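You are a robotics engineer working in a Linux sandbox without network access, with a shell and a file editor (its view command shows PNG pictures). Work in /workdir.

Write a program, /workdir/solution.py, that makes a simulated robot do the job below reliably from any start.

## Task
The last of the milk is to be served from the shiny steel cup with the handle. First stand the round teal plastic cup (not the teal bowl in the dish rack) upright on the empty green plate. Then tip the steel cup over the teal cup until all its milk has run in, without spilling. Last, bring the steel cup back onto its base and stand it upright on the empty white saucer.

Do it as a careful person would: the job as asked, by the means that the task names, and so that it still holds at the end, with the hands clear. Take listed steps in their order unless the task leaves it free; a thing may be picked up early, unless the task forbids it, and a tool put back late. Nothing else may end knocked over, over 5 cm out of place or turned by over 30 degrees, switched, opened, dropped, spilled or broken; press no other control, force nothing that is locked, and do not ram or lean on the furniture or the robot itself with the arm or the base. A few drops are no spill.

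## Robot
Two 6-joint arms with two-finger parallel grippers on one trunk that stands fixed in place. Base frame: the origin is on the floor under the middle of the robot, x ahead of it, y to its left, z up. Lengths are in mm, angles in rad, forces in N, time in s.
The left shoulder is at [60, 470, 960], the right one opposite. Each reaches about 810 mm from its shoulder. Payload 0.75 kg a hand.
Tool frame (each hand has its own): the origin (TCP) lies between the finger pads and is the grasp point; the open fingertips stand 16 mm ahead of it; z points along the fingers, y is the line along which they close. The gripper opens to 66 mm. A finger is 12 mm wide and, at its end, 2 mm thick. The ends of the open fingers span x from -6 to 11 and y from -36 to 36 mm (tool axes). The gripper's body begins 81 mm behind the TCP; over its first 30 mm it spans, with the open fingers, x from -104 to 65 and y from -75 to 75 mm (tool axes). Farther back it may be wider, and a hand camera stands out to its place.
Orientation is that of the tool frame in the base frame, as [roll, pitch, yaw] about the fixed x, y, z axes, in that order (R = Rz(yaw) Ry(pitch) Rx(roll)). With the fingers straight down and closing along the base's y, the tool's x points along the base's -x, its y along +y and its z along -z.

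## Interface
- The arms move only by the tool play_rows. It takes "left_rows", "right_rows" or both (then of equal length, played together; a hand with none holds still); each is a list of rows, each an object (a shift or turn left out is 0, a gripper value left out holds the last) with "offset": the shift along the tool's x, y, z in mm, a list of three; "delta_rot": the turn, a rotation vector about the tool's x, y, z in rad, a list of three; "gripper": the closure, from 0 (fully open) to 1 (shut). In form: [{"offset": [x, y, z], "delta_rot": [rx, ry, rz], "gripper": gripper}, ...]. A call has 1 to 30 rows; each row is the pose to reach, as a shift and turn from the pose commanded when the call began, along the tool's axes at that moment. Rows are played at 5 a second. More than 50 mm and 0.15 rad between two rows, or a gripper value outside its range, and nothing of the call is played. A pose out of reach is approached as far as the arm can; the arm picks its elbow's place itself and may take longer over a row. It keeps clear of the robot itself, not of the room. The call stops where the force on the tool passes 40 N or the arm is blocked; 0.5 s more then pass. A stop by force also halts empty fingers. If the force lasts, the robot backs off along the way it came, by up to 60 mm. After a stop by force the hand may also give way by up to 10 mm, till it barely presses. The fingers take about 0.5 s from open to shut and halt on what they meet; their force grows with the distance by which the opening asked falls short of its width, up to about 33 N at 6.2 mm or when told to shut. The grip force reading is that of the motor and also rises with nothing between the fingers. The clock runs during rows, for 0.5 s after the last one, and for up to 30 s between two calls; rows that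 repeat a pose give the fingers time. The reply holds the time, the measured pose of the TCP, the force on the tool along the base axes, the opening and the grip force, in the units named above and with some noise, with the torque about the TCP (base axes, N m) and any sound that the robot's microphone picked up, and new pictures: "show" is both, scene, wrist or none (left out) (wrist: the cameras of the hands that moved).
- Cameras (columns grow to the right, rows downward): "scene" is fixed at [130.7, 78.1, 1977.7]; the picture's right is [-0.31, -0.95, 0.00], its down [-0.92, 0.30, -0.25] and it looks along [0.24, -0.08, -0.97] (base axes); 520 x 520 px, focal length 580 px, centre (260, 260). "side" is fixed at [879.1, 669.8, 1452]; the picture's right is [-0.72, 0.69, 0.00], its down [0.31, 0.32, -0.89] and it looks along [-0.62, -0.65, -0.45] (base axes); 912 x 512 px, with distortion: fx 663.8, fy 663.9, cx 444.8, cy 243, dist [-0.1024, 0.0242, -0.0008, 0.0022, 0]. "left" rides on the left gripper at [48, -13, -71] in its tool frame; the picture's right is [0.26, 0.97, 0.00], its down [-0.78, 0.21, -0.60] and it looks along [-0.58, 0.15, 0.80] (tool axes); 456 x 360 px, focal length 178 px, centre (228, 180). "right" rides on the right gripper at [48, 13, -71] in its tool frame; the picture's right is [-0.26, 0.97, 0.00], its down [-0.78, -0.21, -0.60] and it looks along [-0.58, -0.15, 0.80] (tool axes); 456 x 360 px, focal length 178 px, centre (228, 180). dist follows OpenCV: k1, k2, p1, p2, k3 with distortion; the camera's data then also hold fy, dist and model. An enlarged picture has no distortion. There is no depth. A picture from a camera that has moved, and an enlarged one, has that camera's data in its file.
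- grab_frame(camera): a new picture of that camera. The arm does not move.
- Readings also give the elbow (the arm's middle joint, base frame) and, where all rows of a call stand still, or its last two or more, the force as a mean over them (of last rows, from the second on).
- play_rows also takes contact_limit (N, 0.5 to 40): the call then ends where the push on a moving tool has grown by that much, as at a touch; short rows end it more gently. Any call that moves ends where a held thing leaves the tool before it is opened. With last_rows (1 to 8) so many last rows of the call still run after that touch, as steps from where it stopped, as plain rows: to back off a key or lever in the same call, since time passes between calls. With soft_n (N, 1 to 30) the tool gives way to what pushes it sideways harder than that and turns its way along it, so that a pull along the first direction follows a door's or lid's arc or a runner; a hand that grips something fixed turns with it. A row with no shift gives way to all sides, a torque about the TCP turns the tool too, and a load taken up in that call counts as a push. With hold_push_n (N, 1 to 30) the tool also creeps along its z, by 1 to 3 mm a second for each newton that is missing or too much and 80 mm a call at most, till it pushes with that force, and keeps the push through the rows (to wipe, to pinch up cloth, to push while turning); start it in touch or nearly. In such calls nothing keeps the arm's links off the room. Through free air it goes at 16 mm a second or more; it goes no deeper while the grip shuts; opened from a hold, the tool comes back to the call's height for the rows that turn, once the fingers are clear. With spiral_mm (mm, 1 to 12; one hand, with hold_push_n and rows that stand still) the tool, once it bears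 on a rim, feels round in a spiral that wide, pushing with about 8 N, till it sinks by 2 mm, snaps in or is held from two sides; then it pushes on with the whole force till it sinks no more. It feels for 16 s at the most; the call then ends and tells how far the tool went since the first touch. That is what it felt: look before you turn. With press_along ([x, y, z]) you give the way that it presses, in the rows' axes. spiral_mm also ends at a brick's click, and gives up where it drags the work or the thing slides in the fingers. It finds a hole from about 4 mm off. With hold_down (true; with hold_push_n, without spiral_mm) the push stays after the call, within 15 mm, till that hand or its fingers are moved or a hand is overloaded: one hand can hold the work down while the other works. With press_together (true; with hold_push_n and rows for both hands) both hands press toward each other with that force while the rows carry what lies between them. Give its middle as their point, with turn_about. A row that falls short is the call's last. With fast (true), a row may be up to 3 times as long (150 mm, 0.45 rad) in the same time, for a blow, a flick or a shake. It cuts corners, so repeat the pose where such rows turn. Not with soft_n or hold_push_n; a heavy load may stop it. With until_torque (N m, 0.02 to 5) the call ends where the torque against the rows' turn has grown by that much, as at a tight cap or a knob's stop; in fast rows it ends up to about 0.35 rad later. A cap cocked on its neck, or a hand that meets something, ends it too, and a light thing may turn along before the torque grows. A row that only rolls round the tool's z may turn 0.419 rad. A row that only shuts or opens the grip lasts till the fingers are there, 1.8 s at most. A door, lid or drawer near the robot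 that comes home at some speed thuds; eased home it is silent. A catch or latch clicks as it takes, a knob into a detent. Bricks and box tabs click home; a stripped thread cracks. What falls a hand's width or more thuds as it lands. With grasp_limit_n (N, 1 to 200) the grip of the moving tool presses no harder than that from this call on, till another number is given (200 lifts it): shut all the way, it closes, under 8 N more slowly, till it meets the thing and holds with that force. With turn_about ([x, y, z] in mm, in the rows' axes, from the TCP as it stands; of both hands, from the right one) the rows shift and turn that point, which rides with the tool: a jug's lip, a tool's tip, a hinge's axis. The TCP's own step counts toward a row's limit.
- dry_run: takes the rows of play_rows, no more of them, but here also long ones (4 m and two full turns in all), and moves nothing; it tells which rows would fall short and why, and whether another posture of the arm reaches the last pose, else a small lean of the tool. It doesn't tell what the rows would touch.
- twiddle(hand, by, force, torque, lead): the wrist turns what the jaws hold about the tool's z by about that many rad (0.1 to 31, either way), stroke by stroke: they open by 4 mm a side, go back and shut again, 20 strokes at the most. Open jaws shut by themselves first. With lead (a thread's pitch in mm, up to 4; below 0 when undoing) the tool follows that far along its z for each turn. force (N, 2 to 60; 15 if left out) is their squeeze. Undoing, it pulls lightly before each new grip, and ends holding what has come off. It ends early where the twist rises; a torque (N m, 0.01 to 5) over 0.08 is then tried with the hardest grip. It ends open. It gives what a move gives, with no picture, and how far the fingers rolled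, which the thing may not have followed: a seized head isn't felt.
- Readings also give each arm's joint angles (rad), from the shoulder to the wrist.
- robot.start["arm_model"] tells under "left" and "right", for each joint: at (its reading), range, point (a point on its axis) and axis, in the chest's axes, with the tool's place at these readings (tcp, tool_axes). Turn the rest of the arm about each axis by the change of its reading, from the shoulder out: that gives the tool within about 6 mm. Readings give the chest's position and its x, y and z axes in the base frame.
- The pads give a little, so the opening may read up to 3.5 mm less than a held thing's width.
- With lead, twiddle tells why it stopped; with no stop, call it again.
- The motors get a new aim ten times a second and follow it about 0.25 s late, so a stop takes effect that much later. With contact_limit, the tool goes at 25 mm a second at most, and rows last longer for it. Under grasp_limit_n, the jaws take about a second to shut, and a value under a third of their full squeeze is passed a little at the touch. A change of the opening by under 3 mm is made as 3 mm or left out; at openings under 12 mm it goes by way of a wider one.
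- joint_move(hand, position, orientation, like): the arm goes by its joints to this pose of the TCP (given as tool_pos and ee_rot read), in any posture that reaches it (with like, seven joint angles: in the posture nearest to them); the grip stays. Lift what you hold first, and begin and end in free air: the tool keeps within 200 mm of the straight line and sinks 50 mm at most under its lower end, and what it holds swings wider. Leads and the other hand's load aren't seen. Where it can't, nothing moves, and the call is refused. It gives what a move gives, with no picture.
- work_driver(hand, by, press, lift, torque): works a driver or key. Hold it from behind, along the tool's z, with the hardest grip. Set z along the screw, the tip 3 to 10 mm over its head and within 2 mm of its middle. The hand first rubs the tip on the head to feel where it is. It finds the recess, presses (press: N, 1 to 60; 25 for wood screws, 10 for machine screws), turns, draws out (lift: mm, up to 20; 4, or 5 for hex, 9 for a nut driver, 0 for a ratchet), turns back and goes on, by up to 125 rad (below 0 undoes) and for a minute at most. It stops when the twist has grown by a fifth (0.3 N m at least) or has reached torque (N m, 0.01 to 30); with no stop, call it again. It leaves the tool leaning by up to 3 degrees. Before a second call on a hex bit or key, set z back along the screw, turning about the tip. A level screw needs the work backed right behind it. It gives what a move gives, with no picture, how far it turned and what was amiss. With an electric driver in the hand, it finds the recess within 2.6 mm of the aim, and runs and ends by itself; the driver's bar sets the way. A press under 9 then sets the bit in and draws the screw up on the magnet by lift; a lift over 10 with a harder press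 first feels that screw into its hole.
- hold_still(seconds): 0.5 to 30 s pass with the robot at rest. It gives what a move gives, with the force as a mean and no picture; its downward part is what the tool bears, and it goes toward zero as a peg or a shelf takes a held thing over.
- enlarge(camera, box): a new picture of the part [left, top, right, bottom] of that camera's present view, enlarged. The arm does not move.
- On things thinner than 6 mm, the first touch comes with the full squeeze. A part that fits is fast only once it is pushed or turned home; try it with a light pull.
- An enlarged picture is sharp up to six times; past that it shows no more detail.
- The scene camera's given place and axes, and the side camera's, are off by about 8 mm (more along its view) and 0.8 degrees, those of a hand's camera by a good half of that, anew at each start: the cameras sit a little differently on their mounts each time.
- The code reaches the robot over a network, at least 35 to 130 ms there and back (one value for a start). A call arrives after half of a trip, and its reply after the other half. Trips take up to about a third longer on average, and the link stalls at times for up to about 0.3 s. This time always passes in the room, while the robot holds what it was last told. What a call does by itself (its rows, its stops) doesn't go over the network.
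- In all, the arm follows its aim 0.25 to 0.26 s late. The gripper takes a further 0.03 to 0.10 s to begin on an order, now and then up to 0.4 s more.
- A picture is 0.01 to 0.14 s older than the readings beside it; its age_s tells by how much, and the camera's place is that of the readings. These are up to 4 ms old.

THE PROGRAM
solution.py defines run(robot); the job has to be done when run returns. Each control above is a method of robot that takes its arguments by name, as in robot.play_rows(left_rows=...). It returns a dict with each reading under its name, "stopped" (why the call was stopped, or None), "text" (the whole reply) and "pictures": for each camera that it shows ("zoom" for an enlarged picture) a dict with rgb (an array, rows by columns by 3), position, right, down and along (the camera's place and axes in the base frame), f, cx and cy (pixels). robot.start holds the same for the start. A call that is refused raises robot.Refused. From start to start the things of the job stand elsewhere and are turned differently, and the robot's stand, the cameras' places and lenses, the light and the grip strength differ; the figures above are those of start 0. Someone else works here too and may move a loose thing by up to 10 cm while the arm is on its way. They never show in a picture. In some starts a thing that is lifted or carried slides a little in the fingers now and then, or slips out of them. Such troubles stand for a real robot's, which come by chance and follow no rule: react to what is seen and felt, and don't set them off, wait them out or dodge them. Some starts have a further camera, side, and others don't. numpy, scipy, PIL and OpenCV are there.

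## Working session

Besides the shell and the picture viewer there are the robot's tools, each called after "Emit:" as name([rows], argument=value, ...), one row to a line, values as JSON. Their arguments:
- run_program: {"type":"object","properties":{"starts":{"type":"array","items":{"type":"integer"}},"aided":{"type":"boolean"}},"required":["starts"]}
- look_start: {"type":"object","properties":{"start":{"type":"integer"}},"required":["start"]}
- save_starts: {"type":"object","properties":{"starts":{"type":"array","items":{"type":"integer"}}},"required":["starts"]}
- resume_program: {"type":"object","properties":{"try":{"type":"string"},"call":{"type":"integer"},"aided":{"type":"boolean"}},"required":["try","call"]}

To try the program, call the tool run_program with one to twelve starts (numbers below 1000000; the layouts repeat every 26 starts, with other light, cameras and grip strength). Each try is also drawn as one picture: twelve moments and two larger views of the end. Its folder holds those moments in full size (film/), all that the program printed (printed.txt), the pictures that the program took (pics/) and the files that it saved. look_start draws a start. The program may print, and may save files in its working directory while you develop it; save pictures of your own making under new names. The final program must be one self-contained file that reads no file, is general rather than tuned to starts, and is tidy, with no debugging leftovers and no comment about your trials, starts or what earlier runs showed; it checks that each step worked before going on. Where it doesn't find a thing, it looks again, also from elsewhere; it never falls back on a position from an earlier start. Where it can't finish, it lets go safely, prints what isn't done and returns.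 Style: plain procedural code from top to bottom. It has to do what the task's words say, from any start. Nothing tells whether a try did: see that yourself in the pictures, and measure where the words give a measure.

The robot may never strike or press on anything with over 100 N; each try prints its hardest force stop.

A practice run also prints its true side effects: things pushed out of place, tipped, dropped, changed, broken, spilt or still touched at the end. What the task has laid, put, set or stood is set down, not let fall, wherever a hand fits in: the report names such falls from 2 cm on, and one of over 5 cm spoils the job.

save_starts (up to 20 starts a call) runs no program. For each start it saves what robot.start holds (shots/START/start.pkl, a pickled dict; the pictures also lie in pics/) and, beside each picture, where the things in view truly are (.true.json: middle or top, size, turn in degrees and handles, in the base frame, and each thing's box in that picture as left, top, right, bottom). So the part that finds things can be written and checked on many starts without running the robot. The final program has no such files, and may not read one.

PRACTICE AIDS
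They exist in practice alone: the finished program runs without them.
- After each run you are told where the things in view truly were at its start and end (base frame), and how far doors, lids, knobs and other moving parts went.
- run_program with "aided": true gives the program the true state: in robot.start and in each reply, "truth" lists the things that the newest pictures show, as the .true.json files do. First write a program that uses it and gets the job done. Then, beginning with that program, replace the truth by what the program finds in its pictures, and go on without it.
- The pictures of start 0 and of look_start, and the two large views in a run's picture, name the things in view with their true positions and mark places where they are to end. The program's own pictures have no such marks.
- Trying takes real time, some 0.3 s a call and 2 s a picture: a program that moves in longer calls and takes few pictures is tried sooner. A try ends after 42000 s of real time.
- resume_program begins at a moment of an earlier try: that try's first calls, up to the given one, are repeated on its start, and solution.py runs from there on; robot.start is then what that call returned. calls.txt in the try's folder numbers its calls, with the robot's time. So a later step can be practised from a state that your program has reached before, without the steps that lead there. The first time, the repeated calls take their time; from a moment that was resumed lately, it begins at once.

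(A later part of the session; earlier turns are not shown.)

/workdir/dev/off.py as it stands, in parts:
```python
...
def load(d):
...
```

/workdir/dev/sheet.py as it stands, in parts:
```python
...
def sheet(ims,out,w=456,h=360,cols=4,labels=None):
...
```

Emit:
run_program(starts=[40,41,43,44,45,47,50,51,58,62,63,66], aided=true)

```text
start 40: the program ran to its end; ended at 198 s after 140 calls; force stops 0; side effects: none; picture: runs/033_start40/film.png
truly, at the start (base frame, mm): plastic cup middle [536.0, -124.0, 925.0], turned 157.0 degrees; bread plate middle [351.0, -10.0, 911.0], turned -84.0 degrees; milk pot middle [546.0, 83.0, 942.0], turned -113.0 degrees; saucer middle [341.0, 324.0, 911.0], turned 177.0 degrees; balm tin middle [445.0, 116.0, 1589.0], turned -90.0 degrees; balm tin middle [485.0, 67.0, 1589.0], turned -90.0 degrees
truly, at the end (base frame, mm): plastic cup middle [353.0, -8.0, 934.0], turned -170.0 degrees; bread plate middle [351.0, -10.0, 911.0], turned -84.0 degrees; milk pot middle [332.0, 331.0, 951.0], turned -37.0 degrees; saucer middle [341.0, 324.0, 911.0], turned 177.0 degrees; wiping cloth middle [564.0, 450.0, 901.0], its own corners [[516.0, 551.0, 901.0], [514.0, 353.0, 901.0], [519.0, 350.0, 903.0], [517.0, 549.0, 904.0]], 53% lying open; milk jug middle [657.0, 440.0, 960.0], turned 0.0 degrees; fruit dish middle [640.0, 610.0, 921.0], turned -90.0 degrees
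Done: the milk is in the teal cup on the green plate, and the steel cup stands on the saucer.

start 41: the program ran to its end; ended at 197 s after 136 calls; force stops 0; side effects: none; picture: runs/033_start41/film.png
truly, at the start (base frame, mm): plastic cup middle [615.0, -86.0, 925.0], turned 89.0 degrees; bread plate middle [343.0, -60.0, 911.0], turned -5.0 degrees; milk pot middle [533.0, 119.0, 942.0], turned -3.0 degrees; saucer middle [323.0, 237.0, 911.0], turned -94.0 degrees; wiping cloth middle [564.0, 350.0, 901.0], its own corners [[516.0, 451.0, 901.0], [514.0, 253.0, 901.0], [519.0, 250.0, 903.0], [517.0, 449.0, 904.0]], 53% lying open; strawberry middle [625.0, 514.0, 917.0], turned -91.0 degrees; fruit dish middle [640.0, 510.0, 921.0], turned -90.0 degrees; strawberry middle [657.0, 510.0, 920.0], turned -90.0 degrees; pestle middle [620.0, 680.0, 970.0], turned -90.0 degrees; milk jug middle [657.0, 340.0, 960.0], turned 0.0 degrees
truly, at the end (base frame, mm): plastic cup middle [344.0, -59.0, 934.0], turned 117.0 degrees; bread plate middle [343.0, -60.0, 911.0], turned -5.0 degrees; milk pot middle [312.0, 239.0, 951.0], turned -35.0 degrees; saucer middle [323.0, 237.0, 911.0], turned -94.0 degrees; wiping cloth middle [564.0, 350.0, 901.0], its own corners [[516.0, 451.0, 901.0], [514.0, 253.0, 901.0], [519.0, 250.0, 903.0], [517.0, 449.0, 904.0]], 53% lying open; strawberry middle [625.0, 514.0, 917.0], turned -91.0 degrees; fruit dish middle [640.0, 510.0, 921.0], turned -90.0 degrees; pestle middle [620.0, 680.0, 970.0], turned -90.0 degrees; strawberry middle [657.0, 510.0, 920.0], turned -90.0 degrees; milk jug middle [657.0, 340.0, 960.0], turned 0.0 degrees
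Done: the milk is in the teal cup on the green plate, and the steel cup stands on the saucer.

start 43: the program ran to its end; ended at 228 s after 158 calls; force stops 0; side effects: none; picture: runs/033_start43/film.png
truly, at the start (base frame, mm): plastic cup middle [614.0, -181.0, 925.0], turned -131.0 degrees; bread plate middle [346.0, -210.0, 911.0], turned 61.0 degrees; milk pot middle [592.0, -13.0, 942.0], turned -6.0 degrees; saucer middle [320.0, 173.0, 911.0], turned -90.0 degrees; pestle middle [620.0, 580.0, 970.0], turned -90.0 degrees; strawberry middle [625.0, 413.0, 917.0], turned -91.0 degrees; fruit dish middle [640.0, 410.0, 921.0], turned -90.0 degrees; wiping cloth middle [564.0, 250.0, 901.0], its own corners [[516.0, 351.0, 901.0], [514.0, 152.0, 901.0], [519.0, 150.0, 903.0], [517.0, 349.0, 904.0]], 53% lying open
truly, at the end (base frame, mm): plastic cup middle [347.0, -212.0, 934.0], turned -111.0 degrees; bread plate middle [346.0, -210.0, 911.0], turned 61.0 degrees; milk pot middle [305.0, 172.0, 951.0], turned 20.0 degrees; saucer middle [320.0, 173.0, 911.0], turned -90.0 degrees; pestle middle [620.0, 580.0, 970.0], turned -90.0 degrees; strawberry middle [625.0, 413.0, 917.0], turned -91.0 degrees; fruit dish middle [640.0, 410.0, 921.0], turned -90.0 degrees; wiping cloth middle [564.0, 250.0, 901.0], its own corners [[516.0, 351.0, 901.0], [514.0, 152.0, 901.0], [519.0, 150.0, 903.0], [517.0, 349.0, 904.0]], 53% lying open; strawberry middle [657.0, 410.0, 920.0], turned -90.0 degrees
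Trying again, because the teal cup is not where it was
Done: the milk is in the teal cup on the green plate, and the steel cup stands on the saucer.

start 44: the program ran to its end; ended at 1486 s after 1097 calls; force stops 0; side effects: milk pot tipped; spilled 55 ml or g; something was spilt; picture: runs/033_start44/film.png
truly, at the start (base frame, mm): plastic cup middle [597.0, -234.0, 925.0], turned -13.0 degrees; bread plate middle [371.0, -68.0, 911.0], turned -12.0 degrees; milk pot middle [607.0, 130.0, 942.0], turned 41.0 degrees; saucer middle [368.0, 294.0, 911.0], turned 12.0 degrees; wiping cloth middle [564.0, 350.0, 901.0], its own corners [[516.0, 451.0, 901.0], [514.0, 253.0, 901.0], [519.0, 250.0, 903.0], [517.0, 449.0, 904.0]], 53% lying open; strawberry middle [625.0, 514.0, 917.0], turned -91.0 degrees; fruit dish middle [640.0, 510.0, 921.0], turned -90.0 degrees; strawberry middle [657.0, 510.0, 920.0], turned -90.0 degrees; pestle middle [620.0, 680.0, 970.0], turned -90.0 degrees; milk jug middle [657.0, 340.0, 960.0], turned 0.0 degrees
truly, at the end (base frame, mm): plastic cup middle [374.0, -72.0, 934.0], turned 13.0 degrees; bread plate middle [371.0, -68.0, 911.0], turned -12.0 degrees; milk pot middle [493.0, 104.0, 931.0], turned 99.0 degrees; saucer middle [368.0, 294.0, 911.0], turned 12.0 degrees; wiping cloth middle [564.0, 350.0, 901.0], its own corners [[516.0, 451.0, 901.0], [514.0, 253.0, 901.0], [519.0, 250.0, 903.0], [517.0, 449.0, 904.0]], 53% lying open; strawberry middle [625.0, 514.0, 917.0], turned -91.0 degrees; fruit dish middle [640.0, 510.0, 921.0], turned -90.0 degrees; strawberry middle [657.0, 510.0, 920.0], turned -90.0 degrees; pestle middle [620.0, 680.0, 970.0], turned -90.0 degrees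; milk jug middle [657.0, 340.0, 960.0], turned 0.0 degrees
truly, parts that move: blender dial turns from 0 (shut) to 120 (open) degrees: 0 at the start, 0 to 0 on the way, 0 at the end
Trying again, because the left arm was stopped: stopped in row 1 (left hand): the held thing left the tool; the commanded pose is now the measured one
Trying again, because the steel cup is not to be seen standing on the counter
Trying again, because the steel cup is not to be seen standing on the counter
Trying again, because the steel cup is not to be seen standing on the counter
Trying again, because the steel cup is not to be seen standing on the counter
Trying again, because the steel cup is not to be seen standing on the counter
Trying again, because the steel cup is not to be seen standing on the counter
Trying again, because the steel cup is not to be seen standing on the counter
Trying again, because the steel cup is not to be seen standing on the counter
Trying again, because the steel cup is not to be seen standing on the counter
Trying again, because the steel cup is not to be seen standing on the counter
Trying again, because the steel cup is not to be seen standing on the counter
Trying again, because the steel cup is not to be seen standing on the counter
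Trying again, because the steel cup is not to be seen standing on the counter
Trying again, because the steel cup is not to be seen standing on the counter
Trying again, because the steel cup is not to be seen standing on the counter
Trying again, because the steel cup is not to be seen standing on the counter
Trying again, because the steel cup is not to be seen standing on the counter
Trying again, because the steel cup is not to be seen standing on the counter
Not done: the milk is not poured; the steel cup does not stand on the saucer

start 45: the program ran to its end; ended at 248 s after 166 calls; force stops 0; side effects: none; picture: runs/033_start45/film.png
truly, at the start (base frame, mm): plastic cup middle [634.0, -245.0, 925.0], turned -63.0 degrees; bread plate middle [347.0, -233.0, 911.0], turned 104.0 degrees; milk pot middle [586.0, 36.0, 942.0], turned 153.0 degrees; saucer middle [382.0, 184.0, 911.0], turned -163.0 degrees; pestle middle [620.0, 580.0, 970.0], turned -90.0 degrees; strawberry middle [625.0, 414.0, 917.0], turned -91.0 degrees; fruit dish middle [640.0, 410.0, 921.0], turned -90.0 degrees
truly, at the end (base frame, mm): plastic cup middle [349.0, -234.0, 934.0], turned -54.0 degrees; bread plate middle [347.0, -233.0, 911.0], turned 104.0 degrees; milk pot middle [389.0, 171.0, 951.0], turned 111.0 degrees; saucer middle [382.0, 184.0, 911.0], turned -163.0 degrees; pestle middle [620.0, 580.0, 970.0], turned -90.0 degrees; strawberry middle [625.0, 414.0, 917.0], turned -91.0 degrees; fruit dish middle [640.0, 410.0, 921.0], turned -90.0 degrees; wiping cloth middle [564.0, 250.0, 901.0], its own corners [[516.0, 351.0, 901.0], [514.0, 153.0, 901.0], [519.0, 150.0, 903.0], [517.0, 349.0, 904.0]], 53% lying open; strawberry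 middle [657.0, 410.0, 920.0], turned -90.0 degrees
truly, parts that move: cutlery unit top drawer slides from 0 (shut) to 576 (open) mm: 0 at the start, 0 to 0 on the way, 0 at the end; blender dial turns from 0 (shut) to 120 (open) degrees: 0 at the start, 0 to 0 on the way, 0 at the end
Done: the milk is in the teal cup on the green plate, and the steel cup stands on the saucer.

start 47: the program ran to its end; ended at 337 s after 241 calls; force stops 0; side effects: none; picture: runs/033_start47/film.png
truly, at the start (base frame, mm): plastic cup middle [570.0, -224.0, 925.0], turned 50.0 degrees; bread plate middle [344.0, -278.0, 911.0], turned -51.0 degrees; milk pot middle [559.0, -52.0, 942.0], turned -143.0 degrees; saucer middle [327.0, 196.0, 911.0], turned -17.0 degrees; pestle middle [620.0, 580.0, 970.0], turned -90.0 degrees; strawberry middle [625.0, 414.0, 917.0], turned -91.0 degrees; fruit dish middle [640.0, 410.0, 921.0], turned -90.0 degrees; balm tin middle [445.0, -84.0, 1589.0], turned -90.0 degrees; balm tin middle [485.0, -133.0, 1589.0], turned -90.0 degrees
truly, at the end (base frame, mm): plastic cup middle [348.0, -287.0, 934.0], turned 74.0 degrees; bread plate middle [344.0, -278.0, 911.0], turned -51.0 degrees; milk pot middle [312.0, 196.0, 951.0], turned -29.0 degrees; saucer middle [327.0, 196.0, 911.0], turned -17.0 degrees; pestle middle [620.0, 580.0, 970.0], turned -90.0 degrees; strawberry middle [625.0, 414.0, 917.0], turned -91.0 degrees; fruit dish middle [640.0, 410.0, 921.0], turned -90.0 degrees; wiping cloth middle [564.0, 250.0, 901.0], its own corners [[516.0, 351.0, 901.0], [514.0, 153.0, 901.0], [519.0, 150.0, 903.0], [517.0, 349.0, 904.0]], 53% lying open; strawberry middle [657.0, 410.0, 920.0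], turned -90.0 degrees
truly, parts that move: cutlery unit top drawer slides from 0 (shut) to 576 (open) mm: 0 at the start, 0 to 0 on the way, 0 at the end
Trying again, because the teal cup is not where it was
Trying again, because the right arm does not reach the white saucer
Done: the milk is in the teal cup on the green plate, and the steel cup stands on the saucer.

start 50: the program ran to its end; ended at 315 s after 223 calls; force stops 0; side effects: none; picture: runs/033_start50/film.png
truly, at the start (base frame, mm): plastic cup middle [597.0, -23.0, 925.0], turned 28.0 degrees; bread plate middle [386.0, -52.0, 911.0], turned -101.0 degrees; milk pot middle [585.0, 190.0, 942.0], turned -161.0 degrees; saucer middle [315.0, 226.0, 911.0], turned -23.0 degrees; balm tin middle [445.0, 66.0, 1589.0], turned -90.0 degrees
truly, at the end (base frame, mm): plastic cup middle [389.0, -49.0, 934.0], turned 47.0 degrees; bread plate middle [386.0, -52.0, 911.0], turned -101.0 degrees; milk pot middle [307.0, 237.0, 951.0], turned -64.0 degrees; saucer middle [315.0, 226.0, 911.0], turned -23.0 degrees; wiping cloth middle [564.0, 400.0, 901.0], its own corners [[516.0, 501.0, 901.0], [514.0, 303.0, 901.0], [519.0, 300.0, 903.0], [517.0, 499.0, 904.0]], 53% lying open; fruit dish middle [640.0, 560.0, 921.0], turned -90.0 degrees; milk jug middle [657.0, 390.0, 960.0], turned 0.0 degrees
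truly, parts that move: blender dial turns from 0 (shut) to 120 (open) degrees: 0 at the start, 0 to 0 on the way, 0 at the end
Trying again, because the steel cup does not stand as it did
Done: the milk is in the teal cup on the green plate, and the steel cup stands on the saucer.

start 51: the program ran to its end; ended at 305 s after 219 calls; force stops 0; side effects: none; picture: runs/033_start51/film.png
truly, at the start (base frame, mm): plastic cup middle [651.0, -190.0, 925.0], turned 169.0 degrees; bread plate middle [371.0, -252.0, 911.0], turned -7.0 degrees; milk pot middle [547.0, 36.0, 942.0], turned 150.0 degrees; saucer middle [366.0, 210.0, 911.0], turned 103.0 degrees; pestle middle [620.0, 580.0, 970.0], turned -90.0 degrees; strawberry middle [625.0, 413.0, 917.0], turned -91.0 degrees; balm tin middle [445.0, -84.0, 1589.0], turned -90.0 degrees; fruit dish middle [640.0, 410.0, 921.0], turned -90.0 degrees
truly, at the end (base frame, mm): plastic cup middle [374.0, -254.0, 934.0], turned -178.0 degrees; bread plate middle [371.0, -252.0, 911.0], turned -7.0 degrees; milk pot middle [351.0, 206.0, 951.0], turned -1.0 degrees; saucer middle [366.0, 210.0, 911.0], turned 103.0 degrees; pestle middle [620.0, 580.0, 970.0], turned -90.0 degrees; strawberry middle [625.0, 413.0, 917.0], turned -91.0 degrees; fruit dish middle [640.0, 410.0, 921.0], turned -90.0 degrees; wiping cloth middle [564.0, 250.0, 901.0], its own corners [[516.0, 351.0, 901.0], [514.0, 152.0, 901.0], [519.0, 150.0, 903.0], [517.0, 349.0, 904.0]], 53% lying open; strawberry middle [657.0, 410.0, 920.0], turned -90.0 degrees
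truly, parts that move: cutlery unit top drawer slides from 0 (shut) to 576 (open) mm: 0 at the start, 0 to 0 on the way, 0 at the end; blender dial turns from 0 (shut) to 120 (open) degrees: 0 at the start, 0 to 0 on the way, 0 at the end
Trying again, because the right arm does not reach the white saucer
Trying again, because the steel cup has slid in the fingers
Done: the milk is in the teal cup on the green plate, and the steel cup stands on the saucer.

start 58: the program ran to its end; ended at 204 s after 138 calls; force stops 0; side effects: none; picture: runs/033_start58/film.png
truly, at the start (base frame, mm): plastic cup middle [614.0, -17.0, 925.0], turned 148.0 degrees; bread plate middle [348.0, -22.0, 911.0], turned 73.0 degrees; milk pot middle [519.0, 192.0, 942.0], turned -91.0 degrees; saucer middle [322.0, 193.0, 911.0], turned -108.0 degrees; balm tin middle [445.0, 116.0, 1589.0], turned -90.0 degrees
truly, at the end (base frame, mm): plastic cup middle [348.0, -15.0, 934.0], turned -154.0 degrees; bread plate middle [348.0, -22.0, 911.0], turned 73.0 degrees; milk pot middle [315.0, 200.0, 951.0], turned -60.0 degrees; saucer middle [322.0, 193.0, 911.0], turned -108.0 degrees; wiping cloth middle [564.0, 450.0, 901.0], its own corners [[516.0, 551.0, 901.0], [514.0, 353.0, 901.0], [519.0, 350.0, 903.0], [517.0, 549.0, 904.0]], 53% lying open; milk jug middle [657.0, 440.0, 960.0], turned 0.0 degrees; strawberry middle [625.0, 614.0, 917.0], turned -91.0 degrees; fruit dish middle [640.0, 610.0, 921.0], turned -90.0 degrees
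truly, parts that move: cutlery unit top drawer slides from 0 (shut) to 576 (open) mm: 0 at the start, 0 to 0 on the way, 0 at the end
Done: the milk is in the teal cup on the green plate, and the steel cup stands on the saucer.

start 62: the program ran to its end; ended at 1425 s after 1057 calls; force stops 0; side effects: milk pot tipped; spilled 57 ml or g; milk pot is still touched; milk pot was dropped, not set down; something was spilt; picture: runs/033_start62/film.png
truly, at the start (base frame, mm): plastic cup middle [618.0, -243.0, 925.0], turned -159.0 degrees; bread plate middle [356.0, -194.0, 911.0], turned -153.0 degrees; milk pot middle [453.0, 32.0, 942.0], turned -30.0 degrees; saucer middle [320.0, 210.0, 911.0], turned 97.0 degrees; pestle middle [620.0, 580.0, 970.0], turned -90.0 degrees; strawberry middle [625.0, 414.0, 917.0], turned -91.0 degrees; fruit dish middle [640.0, 410.0, 921.0], turned -90.0 degrees
truly, at the end (base frame, mm): plastic cup middle [334.0, -209.0, 934.0], turned 116.0 degrees; bread plate middle [354.0, -191.0, 911.0], turned -154.0 degrees; milk pot middle [207.0, -73.0, 860.0], turned 151.0 degrees; saucer middle [320.0, 210.0, 911.0], turned 97.0 degrees; pestle middle [620.0, 580.0, 970.0], turned -90.0 degrees; strawberry middle [625.0, 414.0, 917.0], turned -91.0 degrees; fruit dish middle [640.0, 410.0, 921.0], turned -90.0 degrees; wiping cloth middle [564.0, 250.0, 901.0], its own corners [[516.0, 351.0, 901.0], [514.0, 153.0, 901.0], [519.0, 150.0, 903.0], [517.0, 349.0, 904.0]], 53% lying open; strawberry middle [657.0, 410.0, 920.0], turned -90.0 degrees
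truly, parts that move: cutlery unit top drawer slides from 0 (shut) to 576 (open) mm: 0 at the start, 0 to 0 on the way, 0 at the end; blender dial turns from 0 (shut) to 120 (open) degrees: 0 at the start, 0 to 0 on the way, 0 at the end
Trying again, because the right arm was stopped: stopped in row 6 (right hand): the held thing left the tool; the commanded pose is now the measured one
Trying again, because the steel cup is not to be seen standing on the counter
Trying again, because the steel cup is not to be seen standing on the counter
Trying again, because the steel cup is not to be seen standing on the counter
Trying again, because the steel cup is not to be seen standing on the counter
Trying again, because the steel cup is not to be seen standing on the counter
Trying again, because the steel cup is not to be seen standing on the counter
Trying again, because the steel cup is not to be seen standing on the counter
Trying again, because the steel cup is not to be seen standing on the counter
Trying again, because the steel cup is not where it was
Trying again, because the steel cup is not to be seen standing on the counter
Trying again, because the steel cup is not to be seen standing on the counter
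Trying again, because the steel cup is not to be seen standing on the counter
Trying again, because the steel cup is not to be seen standing on the counter
Trying again, because the steel cup is not to be seen standing on the counter
Trying again, because the steel cup is not to be seen standing on the counter
Trying again, because the steel cup is not to be seen standing on the counter
Trying again, because the steel cup is not where it was
Trying again, because the steel cup is not to be seen standing on the counter
Not done: the milk is not poured; the steel cup does not stand on the saucer

start 63: the program ran to its end; ended at 1504 s after 1095 calls; force stops 0; side effects: none; picture: runs/033_start63/film.png
truly, at the start (base frame, mm): plastic cup middle [568.0, -280.0, 925.0], turned 28.0 degrees; bread plate middle [347.0, -73.0, 911.0], turned 88.0 degrees; milk pot middle [615.0, 14.0, 942.0], turned 56.0 degrees; saucer middle [349.0, 195.0, 911.0], turned -6.0 degrees; wiping cloth middle [564.0, 350.0, 901.0], its own corners [[516.0, 451.0, 901.0], [514.0, 253.0, 901.0], [519.0, 250.0, 903.0], [517.0, 449.0, 904.0]], 53% lying open; strawberry middle [625.0, 514.0, 917.0], turned -91.0 degrees; fruit dish middle [640.0, 510.0, 921.0], turned -90.0 degrees; strawberry middle [657.0, 510.0, 920.0], turned -90.0 degrees; pestle middle [620.0, 680.0, 970.0], turned -90.0 degrees; milk jug middle [657.0, 340.0, 960.0], turned 0.0 degrees
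truly, at the end (base frame, mm): plastic cup middle [342.0, -74.0, 934.0], turned 44.0 degrees; bread plate middle [340.0, -71.0, 911.0], turned 80.0 degrees; milk pot middle [437.0, -43.0, 961.0], turned 32.0 degrees; saucer middle [349.0, 195.0, 911.0], turned -6.0 degrees; wiping cloth middle [564.0, 350.0, 901.0], its own corners [[516.0, 451.0, 901.0], [514.0, 253.0, 901.0], [519.0, 250.0, 903.0], [517.0, 449.0, 904.0]], 53% lying open; fruit dish middle [640.0, 510.0, 921.0], turned -90.0 degrees; pestle middle [620.0, 680.0, 970.0], turned -90.0 degrees; milk jug middle [657.0, 340.0, 960.0], turned 0.0 degrees
truly, parts that move: blender dial turns from 0 (shut) to 120 (open) degrees: 0 at the start, 0 to 0 on the way, 0 at the end
Trying again, because the left arm was stopped: stopped in row 13 (left hand): the held thing left the tool; the commanded pose is now the measured one
Trying again, because the steel cup is not to be seen standing on the counter
Trying again, because the steel cup is not to be seen standing on the counter
Trying again, because the steel cup is not to be seen standing on the counter
Trying again, because the steel cup is not to be seen standing on the counter
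Trying again, because the steel cup is not to be seen standing on the counter
Trying again, because the steel cup is not to be seen standing on the counter
Trying again, because the steel cup is not to be seen standing on the counter
Trying again, because the steel cup is not to be seen standing on the counter
Trying again, because the steel cup is not to be seen standing on the counter
Trying again, because the steel cup is not to be seen standing on the counter
Trying again, because the steel cup is not to be seen standing on the counter
Trying again, because the steel cup is not to be seen standing on the counter
Trying again, because the steel cup is not to be seen standing on the counter
Trying again, because the steel cup is not to be seen standing on the counter
Trying again, because the steel cup is not to be seen standing on the counter
Trying again, because the steel cup is not to be seen standing on the counter
Trying again, because the steel cup is not to be seen standing on the counter
Trying again, because the steel cup is not to be seen standing on the counter
Not done: the milk is not poured; the steel cup does not stand on the saucer

start 66: the program ran to its end; ended at 1445 s after 995 calls; force stops 0; side effects: milk pot tipped; spilled 63 ml or g; something was spilt; picture: runs/033_start66/film.png
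truly, at the start (base frame, mm): plastic cup middle [536.0, -124.0, 925.0], turned 157.0 degrees; bread plate middle [351.0, -10.0, 911.0], turned -84.0 degrees; milk pot middle [546.0, 83.0, 942.0], turned -113.0 degrees; saucer middle [341.0, 324.0, 911.0], turned 177.0 degrees; wiping cloth middle [564.0, 450.0, 901.0], its own corners [[516.0, 551.0, 901.0], [514.0, 353.0, 901.0], [519.0, 350.0, 903.0], [517.0, 549.0, 904.0]], 53% lying open; milk jug middle [657.0, 440.0, 960.0], turned 0.0 degrees; strawberry middle [625.0, 614.0, 917.0], turned -91.0 degrees; fruit dish middle [640.0, 610.0, 921.0], turned -90.0 degrees
truly, at the end (base frame, mm): plastic cup middle [351.0, -10.0, 934.0], turned -170.0 degrees; bread plate middle [351.0, -10.0, 911.0], turned -84.0 degrees; milk pot middle [647.0, 219.0, 953.0], turned 93.0 degrees; saucer middle [341.0, 324.0, 911.0], turned 177.0 degrees; wiping cloth middle [564.0, 450.0, 901.0], its own corners [[516.0, 551.0, 901.0], [514.0, 353.0, 901.0], [519.0, 350.0, 903.0], [517.0, 549.0, 904.0]], 53% lying open; milk jug middle [657.0, 440.0, 960.0], turned 0.0 degrees; strawberry middle [625.0, 614.0, 917.0], turned -91.0 degrees; fruit dish middle [640.0, 610.0, 921.0], turned -90.0 degrees
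Trying again, because the left arm was stopped: stopped in row 12 (left hand): the held thing left the tool; the commanded pose is now the measured one
Trying again, because the left arm was stopped: stopped in row 1 (left hand): the held thing left the tool; the commanded pose is now the measured one
Trying again, because the steel cup is not to be seen standing on the counter
Trying again, because the steel cup is not to be seen standing on the counter
Trying again, because the steel cup is not where it was
Trying again, because the steel cup is not where it was
Trying again, because the steel cup is not to be seen standing on the counter
Trying again, because the steel cup is not where it was
Trying again, because the steel cup is not where it was
Trying again, because the steel cup is not where it was
Trying again, because neither arm can take the steel cup and do the rest with it
Trying again, because the steel cup is not where it was
Trying again, because the steel cup is not where it was
Trying again, because the steel cup is not where it was
Trying again, because the steel cup is not where it was
Trying again, because the steel cup is not where it was
Trying again, because the steel cup is not where it was
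Trying again, because the steel cup is not where it was
Trying again, because the steel cup is not where it was
Not done: the milk is not poured; the steel cup does not stand on the saucer
```

```bash
cd /workdir; for s in 44 62 63 66; do echo "=== $s"; cut -c1-190 runs/033_start$s/out.txt | sed 's/; the commanded.*//; s/  */ /g' | grep -v "guide $\|overlook $\|still_there" | grep -m$([ $s = 66 ] && echo 2 || echo 1) -B12 -A7 "PRINT Try"; done
```

```text
=== 44
[ 100.6 c75] #31 closer_look left pot 0.55 [623.7 135.6 902.3] yaw -140 lean [-0.8 -3.2] moved [ 1.7 -1.2 -1.7] true [620.6 141.8] foot 900.0 yaw -139 tilt 0
[ 102.8 c76] left 4 [557.4 102.7 961.3] F [-13.3 9.1 3.1] o 22.3 q [ 28.3 28.3 89.3 80.3 26.5 -105.1]
[ 104.0 c77] left 3 [562.7 94.4 956.2] F [-14.8 10.5 1.7] o 22.2 q [ 28.9 30.1 87.3 80.3 25.7 -105.1]
[ 105.2 c78] left 2 [563.2 94.4 956.2] F [-12.4 9.5 1. ] o 9.4 q [ 29. 30.1 87. 79.1 25.6 -103.7]
[ 105.2 c79] #32 peek taken true [618.9 138.5] foot 900.0 yaw -136 tilt 1 | held [620.7 136.4 899.6] yaw -140 lean [0. 0.]
[ 105.2 c80] -> opening 9.4 level -0.4 grasp off [0.5 0.8 0.9]
[ 105.2 c80] pour 
[ 105.2 c80] carry [355. -77. 998.6] yaw -174 lean [0. 0.]
[ 107.7 c81] left 8 [560.9 93.7 986.8] F [ -0.4 0. -13.9] o 9.4 q [ 29.1 27.6 84.3 66.5 27.6 -89.2]
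[ 109.1 c82] left 4 [ 561.2 94. 1010.8] F [-0.3 -0.6 -8.7] o 4.8 q [ 29. 25.7 83.5 65.7 28.1 -88.9]
[ 110.0 c83] !! stopped in row 1 (left hand): the held thing left the tool
[ 110.0 c83] left 2 [ 561.8 93.3 1017.9] F [ 2.7 -1.6 0.4] o 0.0 q [ 29. 25.3 83.2 66.2 28.1 -89.7]
[ 110.0 c83] PRINT Trying again, because the left arm was stopped: stopped in row 1 (left hand): the held thing left the tool
[ 110.0 c83] clear_hands 
[ 111.0 c84] left 2 [ 561.8 93.3 1017.8] F [ 2.9 -1.1 1.4] o 0.0 q [ 29. 25.3 83.3 66.3 28.1 -89.7]
[ 111.0 c85] #34 peek letgo true [493. 104.] foot 863.0 yaw -81 tilt 101 | held [621.4 133.9 962.4] yaw -141 lean [-0.7 -1.7]
[ 111.0 c85] let_go [621.4 133.9 962.4] yaw -141 lean [-0.7 -1.7]
[ 112.3 c86] left 2 [ 561.2 93.5 1017. ] F [-6.7 2.5 -2. ] o 24.0 q [ 29. 25.4 83.2 65.7 28.3 -89. ]
[ 115.0 c87] left 10 [ 534.4 129. 1094.5] F [15.6 -7.9 0.2] o 24.0 q [ 26.7 12.9 90. 66.3 30.1 -90.7]
[ 116.2 c88] left 2 [ 534.3 128.5 1095.3] F [17.1 -9.6 1.4] o 65.9 q [ 26.7 12.9 90.1 67. 30.1 -91.4]
=== 62
[ 108.7 c78] right 1 [ 261.4 -188.3 1054.5] F [-9.6 -7.5 -7.4] o 9.5 q [ 28.5 -20.4 130.7 65.4 56.6 -105.6]
[ 108.7 c79] #29 peek carried true [ 325.7 -184.1] foot 973.0 yaw 170 tilt 14 | held [ 333.5 -192.2 996.8] yaw 174 lean [ 0.1 -0.3]
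[ 108.7 c79] -> [ 333.5 -192.2 996.8] yaw 174 lean [ 0.1 -0.3] opening 9.5
[ 108.7 c79] post_watch 
[ 112.8 c80] left 17 [ 350.1 -39.2 1107.7] F [-12.5 15.6 -7.1] o 66.1 q [ 49.6 23.2 61.6 37.8 62.7 -54.2]
[ 112.8 c80] -> left [ 350.1 -39.2 1107.7] q=[-49.6 23.1 61.7 -37.8 62.7 54.1]
[ 112.8 c81] #30 guide left pot 0.77 [ 314.5 -170.2 977.1] yaw 172 lean [12.1 7.1] moved [-20. 21.5 -22.9] true [ 326.7 -184.4] foot 973.0 yaw 169 tilt 14
[ 112.8 c82] #31 guide left cup 0.91 [ 352.8 -183.4 899.1] yaw 21 lean [ 1.3 -1. ] moved [ -5.4 11.7 -10.9] true [ 358. -195.] foot 909.0 yaw -135 tilt 0
[ 112.8 c82] -> place [ 361.9 -198.1 908.3] held [ 325.1 -182.5 986.9] yaw 171 lean [10.8 8.1]
[ 112.8 c82] tip to (42, 24)
[ 116.4 c83] !! stopped in row 6 (right hand): the held thing left the tool
[ 116.4 c83] right 19 [ 266.4 -182. 1075.2] F [-2.7 -0.1 -0.1] o 0.0 q [ 32.9 -20.2 121.7 50.2 57.6 -84.8]
[ 116.4 c83] PRINT Trying again, because the right arm was stopped: stopped in row 6 (right hand): the held thing left the tool
[ 116.4 c83] clear_hands 
[ 117.4 c84] right 2 [ 266.4 -182. 1075.2] F [-1.8 0.9 -0.5] o 0.0 q [ 32.9 -20.2 121.7 50.2 57.6 -84.8]
[ 117.4 c85] #32 peek letgo true [207. -74.] foot 780.0 yaw -30 tilt 137 | held [ 326. -189.6 1005. ] yaw 168 lean [ 2.9 10.2]
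[ 117.4 c85] let_go [ 326. -189.6 1005. ] yaw 168 lean [ 2.9 10.2]
[ 118.6 c86] right 2 [ 266.5 -182. 1075.3] F [ 0.1 -0.2 2.2] o 24.1 q [ 32.9 -20.2 121.7 50.3 57.6 -85.1]
[ 121.2 c87] right 10 [ 255. -224.2 1122.4] F [ 5.8 1.8 -1.6] o 24.1 q [ 25.2 -29.5 121. 49.7 66.3 -87. ]
[ 122.4 c88] right 2 [ 255. -224.4 1122.7] F [ 1.6 0.5 -6.2] o 65.8 q [ 25.2 -29.6 120.9 49.6 66.3 -87. ]
=== 63
[ 100.2 c75] #28 peek taken true [625.3 27.4] foot 900.0 yaw -121 tilt 0 | held [625.5 29.3 901.3] yaw -120 lean [-0. 0.]
[ 100.2 c76] -> opening 9.4 level 1.3 grasp off [0.2 0. 1.1]
[ 100.2 c76] slide [584.7 48.4 900. ] yaw -121 lean [0. 0.]
[ 103.6 c77] left 13 [544.6 -11.7 957.5] F [ 15.7 -19.2 -4.2] o 9.4 q [ 50.7 39.5 69.5 -60. 23.9 65.6]
[ 103.6 c78] #30 peek slid true [599.5 37.9] foot 900.0 yaw -134 tilt 0 | held [585.9 48.6 900.6] yaw -121 lean [-0.2 -0.1]
[ 103.6 c78] -> [585.9 48.6 900.6] yaw -121 lean [-0.2 -0.1] opening 9.4
[ 103.6 c78] pour 
[ 103.6 c78] carry [ 325.7 -74.4 1000.3] yaw 172 lean [0. 0.]
[ 106.8 c79] left 12 [ 543.2 -12. 1006.2] F [ 0.2 1.1 -13.6] o 9.4 q [ 50.8 36.9 63.5 -43.6 30.4 48.7]
[ 108.2 c80] left 4 [ 543.6 -12.4 1025.7] F [ 1.1 -0.7 -13.6] o 9.4 q [ 50.8 36. 62. -42.3 31.5 46. ]
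[ 111.9 c81] !! stopped in row 13 (left hand): the held thing left the tool
[ 111.9 c81] left 23 [ 373.1 -38.7 1056.3] F [ 0.4 0.9 -0.7] o 0.0 q [ 56.3 14.8 91.7 28.6 13.3 -38.4]
[ 111.9 c81] PRINT Trying again, because the left arm was stopped: stopped in row 13 (left hand): the held thing left the tool
[ 111.9 c81] clear_hands 
[ 112.9 c82] left 2 [ 373.1 -38.7 1056.3] F [-0.2 2.3 -0.8] o 0.0 q [ 56.3 14.8 91.7 28.5 13.3 -38.3]
[ 112.9 c83] #31 peek letgo true [437. -43.] foot 893.0 yaw -148 tilt 25 | held [ 445.4 -16.5 1002.9] yaw -159 lean [-0.3 -2.8]
[ 112.9 c83] let_go [ 445.4 -16.5 1002.9] yaw -159 lean [-0.3 -2.8]
[ 114.2 c84] left 2 [ 372.7 -39. 1056.2] F [-4.6 3.5 -1.2] o 24.1 q [ 56.3 14.8 91.6 29.2 13.5 -38.7]
[ 116.8 c85] left 10 [ 348.8 4.2 1130.8] F [ 7.9 -10.4 -1. ] o 24.1 q [ 55.8 1.8 98. 27.6 14.5 -37.3]
[ 117.9 c86] left 2 [ 349.1 5.3 1130.3] F [ 8.2 -11.9 2.5] o 65.5 q [ 55.7 1.7 98. 26.5 14.6 -36.1]
=== 66
[ 95.7 c67] left 2 [ 519.6 151.4 1007.5] F [ 4.1 -4.3 -5.7] o 22.0 q [ 44. 14.7 99.7 -69. 28.9 90.6]
[ 97.3 c68] left 5 [542.7 144.8 975.6] F [-11.4 10.6 1.7] o 22.0 q [ 42.2 20.7 96.9 -74.1 25.8 96.4]
[ 97.3 c69] #26 closer_look left pot 0.56 [549.1 69.8 900.1] yaw 67 lean [-0.1 1.5] moved [ 0.3 -0.8 1.7] true [539. 66.4] foot 900.0 yaw 67 tilt 0
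[ 99.2 c70] left 4 [565. 139.2 961.4] F [-14.4 11.1 1.2] o 22.0 q [ 40.3 25.2 92. -69.7 23.4 91.4]
[ 100.5 c71] left 3 [573.6 137.6 957.2] F [-13.6 11.1 2.5] o 22.0 q [ 39.8 26.8 90.3 -70.3 22.9 92. ]
[ 101.7 c72] left 2 [574.3 137. 957.6] F [-13.1 8.9 2.2] o 9.4 q [ 39.8 26.9 90.2 -70.9 22.7 92.2]
[ 101.7 c73] #27 peek taken true [544. 70.4] foot 900.0 yaw 60 tilt 0 | held [550.5 69.8 899.4] yaw 67 lean [-0. -0.]
[ 101.7 c74] -> opening 9.4 level -0.6 grasp off [-0.8 -0.9 0.2]
[ 101.7 c74] pour 
[ 101.7 c74] carry [359.4 18.3 998.4] yaw 79 lean [0. 0.]
[ 105.5 c75] !! stopped in row 12 (left hand): the held thing left the tool
[ 105.5 c75] left 12 [ 575.4 138.6 1019.5] F [ 2.7 -3.7 1.1] o 0.0 q [ 39.6 22.5 84.3 -50.9 28.2 70.7]
[ 105.5 c75] PRINT Trying again, because the left arm was stopped: stopped in row 12 (left hand): the held thing left the tool
[ 105.5 c75] clear_hands 
[ 106.5 c76] left 2 [ 575.4 138.6 1019.4] F [ 3.2 -2.5 1.7] o 0.0 q [ 39.6 22.5 84.3 -50.9 28.2 70.7]
[ 106.5 c77] #29 peek letgo true [565.7 117.6] foot 900.0 yaw 66 tilt 0 | held [551.7 71.1 961.6] yaw 68 lean [-0.1 0.6]
[ 106.5 c77] let_go [551.7 71.1 961.6] yaw 68 lean [-0.1 0.6]
[ 107.8 c78] left 2 [ 575.4 138.6 1019.3] F [ 2.8 -2.3 2.1] o 24.1 q [ 39.6 22.5 84.3 -51. 28.2 70.8]
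[ 110.4 c79] left 10 [ 533.7 153.2 1093.8] F [ 9.4 -7.8 -2.5] o 24.1 q [ 41.8 10.3 90.7 -52. 30.2 72.7]
[ 112.5 c80] left 2 [ 533.3 153.5 1093.4] F [-5. 4.1 -3.6] o 65.5 q [ 41.8 10.2 90.7 -51.7 30.5 72.8]
--
[ 134.1 c96] #38 closer_look left pot 0.56 [576.1 120.3 898.8] yaw 67 lean [0.9 4.2] moved [-0.1 -1.8 -0.3] true [565.7 117.6] foot 900.0 yaw 66 tilt 0
[ 136.1 c97] left 5 [596.1 188.8 960.1] F [-14.9 9.2 1.9] o 21.6 q [ 32.8 24.7 91.5 -56.9 18.6 74.7]
[ 137.3 c98] left 3 [603.5 188.1 955.4] F [-15.2 8.9 1.2] o 21.6 q [ 32.3 26.2 90. -56.2 18.3 73.7]
[ 138.5 c99] left 2 [603.6 186.4 955.6] F [-14.7 8. 1.9] o 9.4 q [ 32.2 26.3 89.7 -54.1 17.9 71.2]
[ 138.5 c100] #39 peek taken true [572.5 120.7] foot 899.0 yaw 58 tilt 1 | held [580.3 119.4 898. ] yaw 67 lean [-0. -0.]
[ 138.5 c101] -> opening 9.4 level -2.0 grasp off [-0.1 -1.2 0.1]
[ 138.5 c101] pour 
[ 138.5 c101] carry [362.5 17.5 997. ] yaw 71 lean [0. 0.]
[ 141.8 c102] left 12 [ 603.9 190. 1004.4] F [ 0.6 0. -14.6] o 9.4 q [ 32.1 23. 84.2 -36.1 25.9 51.4]
[ 143.3 c103] left 4 [ 602.6 183.2 1027.7] F [ 3.3 -0.7 -8.2] o 14.8 q [ 32.5 21.5 82.8 -34. 26.2 50. ]
[ 144.4 c104] !! stopped in row 1 (left hand): the held thing left the tool
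[ 144.4 c104] left 2 [ 604.1 182.8 1038.7] F [ 0.6 -1.2 0.1] o 0.0 q [ 32.4 20.9 82.6 -34.8 25.4 51.1]
[ 144.4 c104] PRINT Trying again, because the left arm was stopped: stopped in row 1 (left hand): the held thing left the tool
[ 144.4 c104] clear_hands 
[ 145.4 c105] left 2 [ 604.1 182.8 1038.7] F [ 0.6 -0.3 0.2] o 0.0 q [ 32.4 20.9 82.6 -34.8 25.4 51.1]
[ 145.4 c106] #41 peek letgo true [647. 219.] foot 874.0 yaw -87 tilt 104 | held [582. 114.4 982.4] yaw 67 lean [-1.6 -1.4]
[ 145.4 c106] let_go [582. 114.4 982.4] yaw 67 lean [-1.6 -1.4]
[ 146.7 c107] left 2 [ 604.4 183.1 1039. ] F [-1. 1.6 -0.5] o 24.1 q [ 32.4 20.9 82.6 -35.1 25.5 51.2]
[ 149.3 c108] left 10 [ 559.6 198. 1113.3] F [12.8 -9.3 0.5] o 24.1 q [ 33.9 8.2 89.6 -36.4 26.5 53.2]
[ 151.0 c109] left 2 [ 559.4 197.9 1113.3] F [ 0.7 -2.2 0.5] o 65.5 q [ 33.9 8.1 89.5 -36.3 26.6 53.1]
```

```bash
cd /workdir; export OMP_NUM_THREADS=1 PYTHONPATH=$PYTHONPATH:dev; ls runs/033_start44 runs/033_start44/film | head -40; sed -n 76,84p runs/033_start44/calls.txt | cut -c1-300; cat dev/off.py | head -40; cat dev/sheet.py
```

```text
runs/033_start44:
calls.txt
film
film.png
log.pkl
out.txt
pics
printed.txt
solution.py

runs/033_start44/film:
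00_0s.png
01_31s.png
02_103s.png
03_157s.png
04_303s.png
05_454s.png
06_612s.png
07_734s.png
08_984s.png
09_1169s.png
10_1407s.png
11_1486s.png
76 102.8 s play_rows
77 104.0 s play_rows
78 105.2 s play_rows
79 105.3 s enlarge
80 105.4 s enlarge
81 107.7 s play_rows
82 109.1 s play_rows
83 110.0 s play_rows
84 111.0 s play_rows
import sys,json,pickle,time
sys.path.insert(0,'dev')
import numpy as np
import prog as P
from prog import *
TN={'cup':'plastic cup','plate':'bread plate','saucer':'saucer','pot':'milk pot'}
def true_pose(kind,things):
    t=[t for t in things if t['name']==TN[kind]]
    if not t: return None
    t=t[0]
    if kind=='pot':
        a=np.radians(t['yaw']+180); c=np.array(t['centre'])-18*compass(a)
    else: a=np.radians(t['yaw']); c=np.array(t['centre'],float)
    c[2]=t['foot_top_z'][0]
    return upright(c,a)
def things_of(i):
    out={}
    import glob
    for f in sorted(glob.glob(f'shots/{i}/pics/*.true.json')):
        for t in json.load(open(f))['things']: out.setdefault(t['name'],t)
    return list(out.values())
def fake(hand,tool):
    state['reading'][hand+'_tool_pos']=tool[:3,3].copy()
    state['reading'][hand+'_ee_rot']=Rotation.from_matrix(tool[:3,:3]).as_euler('xyz')
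def setup(i):
    s=pickle.load(open(f'shots/{i}/start.pkl','rb'))
    state.update(reading=dict(s),held=None,poured=False,turns=0,missed=[],failed=[],fresh=None,strength=STRENGTH,drift={h:np.zeros(6) for h in SIDE})
    state['lens']={h:moved_camera(s['pictures'][h],inv(tool_pose(h))) for h in SIDE}; state['lens']['scene']=s['pictures']['scene']
    th=things_of(i); world.clear()
    for k in TN: world[k]=true_pose(k,th)
    return s,th
def parked():
    for h in SIDE: fake(h,shift([300,SIDE[h]*470,1160])@pointing(0,1.2))
class Fake:
    def __init__(s,start): s.start=start
    def grab_frame(s,camera): return {'pictures':{camera:dict(s.start['pictures'][camera])}}
    def enlarge(s,camera,box):
        p=s.start['pictures'][camera]; H,W=p['rgb'].shape[:2]; l,t,r,b=box
        k=min(W/(r-l),H/(b-t),6); cx,cy=(l+r)/2,(t+b)/2
        M=np.array([[k,0,W/2-k*cx],[0,k,H/2-k*cy]])
import sys,pickle,cv2,numpy as np,glob
def sheet(ims,out,w=456,h=360,cols=4,labels=None):
    T=[]
    for i,im in enumerate(ims):
        s=min(w/im.shape[1],h/im.shape[0]); r=cv2.resize(im,None,fx=s,fy=s,interpolation=cv2.INTER_AREA if s<1 else cv2.INTER_CUBIC)[:h,:w]
        t=np.zeros((h,w,3),np.uint8); t[:r.shape[0],:r.shape[1]]=r
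        if labels: cv2.putText(t,str(labels[i]),(4,16),0,0.55,(0,0,255),2)
        T.append(t)
    while len(T)%cols: T.append(np.zeros((h,w,3),np.uint8))
    cv2.imwrite(out,np.vstack([np.hstack(T[i:i+cols]) for i in range(0,len(T),cols)]))
if __name__=='__main__':
    L=pickle.load(open(glob.glob(f'runs/{sys.argv[1]}_*/log.pkl')[0],'rb'))
    cols=int(sys.argv[2]) if len(sys.argv)>2 else 4
    idx=eval(sys.argv[3]) if len(sys.argv)>3 else range(len(L))
    w=int(sys.argv[4]) if len(sys.argv)>4 else 456
    sheet([L[i]['pic']['rgb'][:,:,::-1] for i in idx],'view/a.png',w=w,h=int(w*360/456),cols=cols,labels=[f"{i} {L[i]['cam']} {L[i]['tag']}" for i in idx])
```

```bash
cd /workdir; export OMP_NUM_THREADS=1 PYTHONPATH=$PYTHONPATH:dev; cat > dev/t42.py <<'E'
from off import *
from sheet import sheet
ims=[];lab=[]
for run,idx in (('033_start44',[31,32,33,34]),('033_start62',[27,28,29,30]),('033_start63',[28,29,30,31]),('033_start66',[27,28,39,40])):
    L=load(run)
    for i in idx:
        e=L[i]; ims.append(e['pic']['rgb'][:,:,::-1]); lab.append(f"{run[-2:]} {i} {e['tag']}")
sheet(ims,'view/a.png',w=420,h=330,cols=4,labels=lab)
E
python3 dev/t42.py
```

```text
(no output)
```

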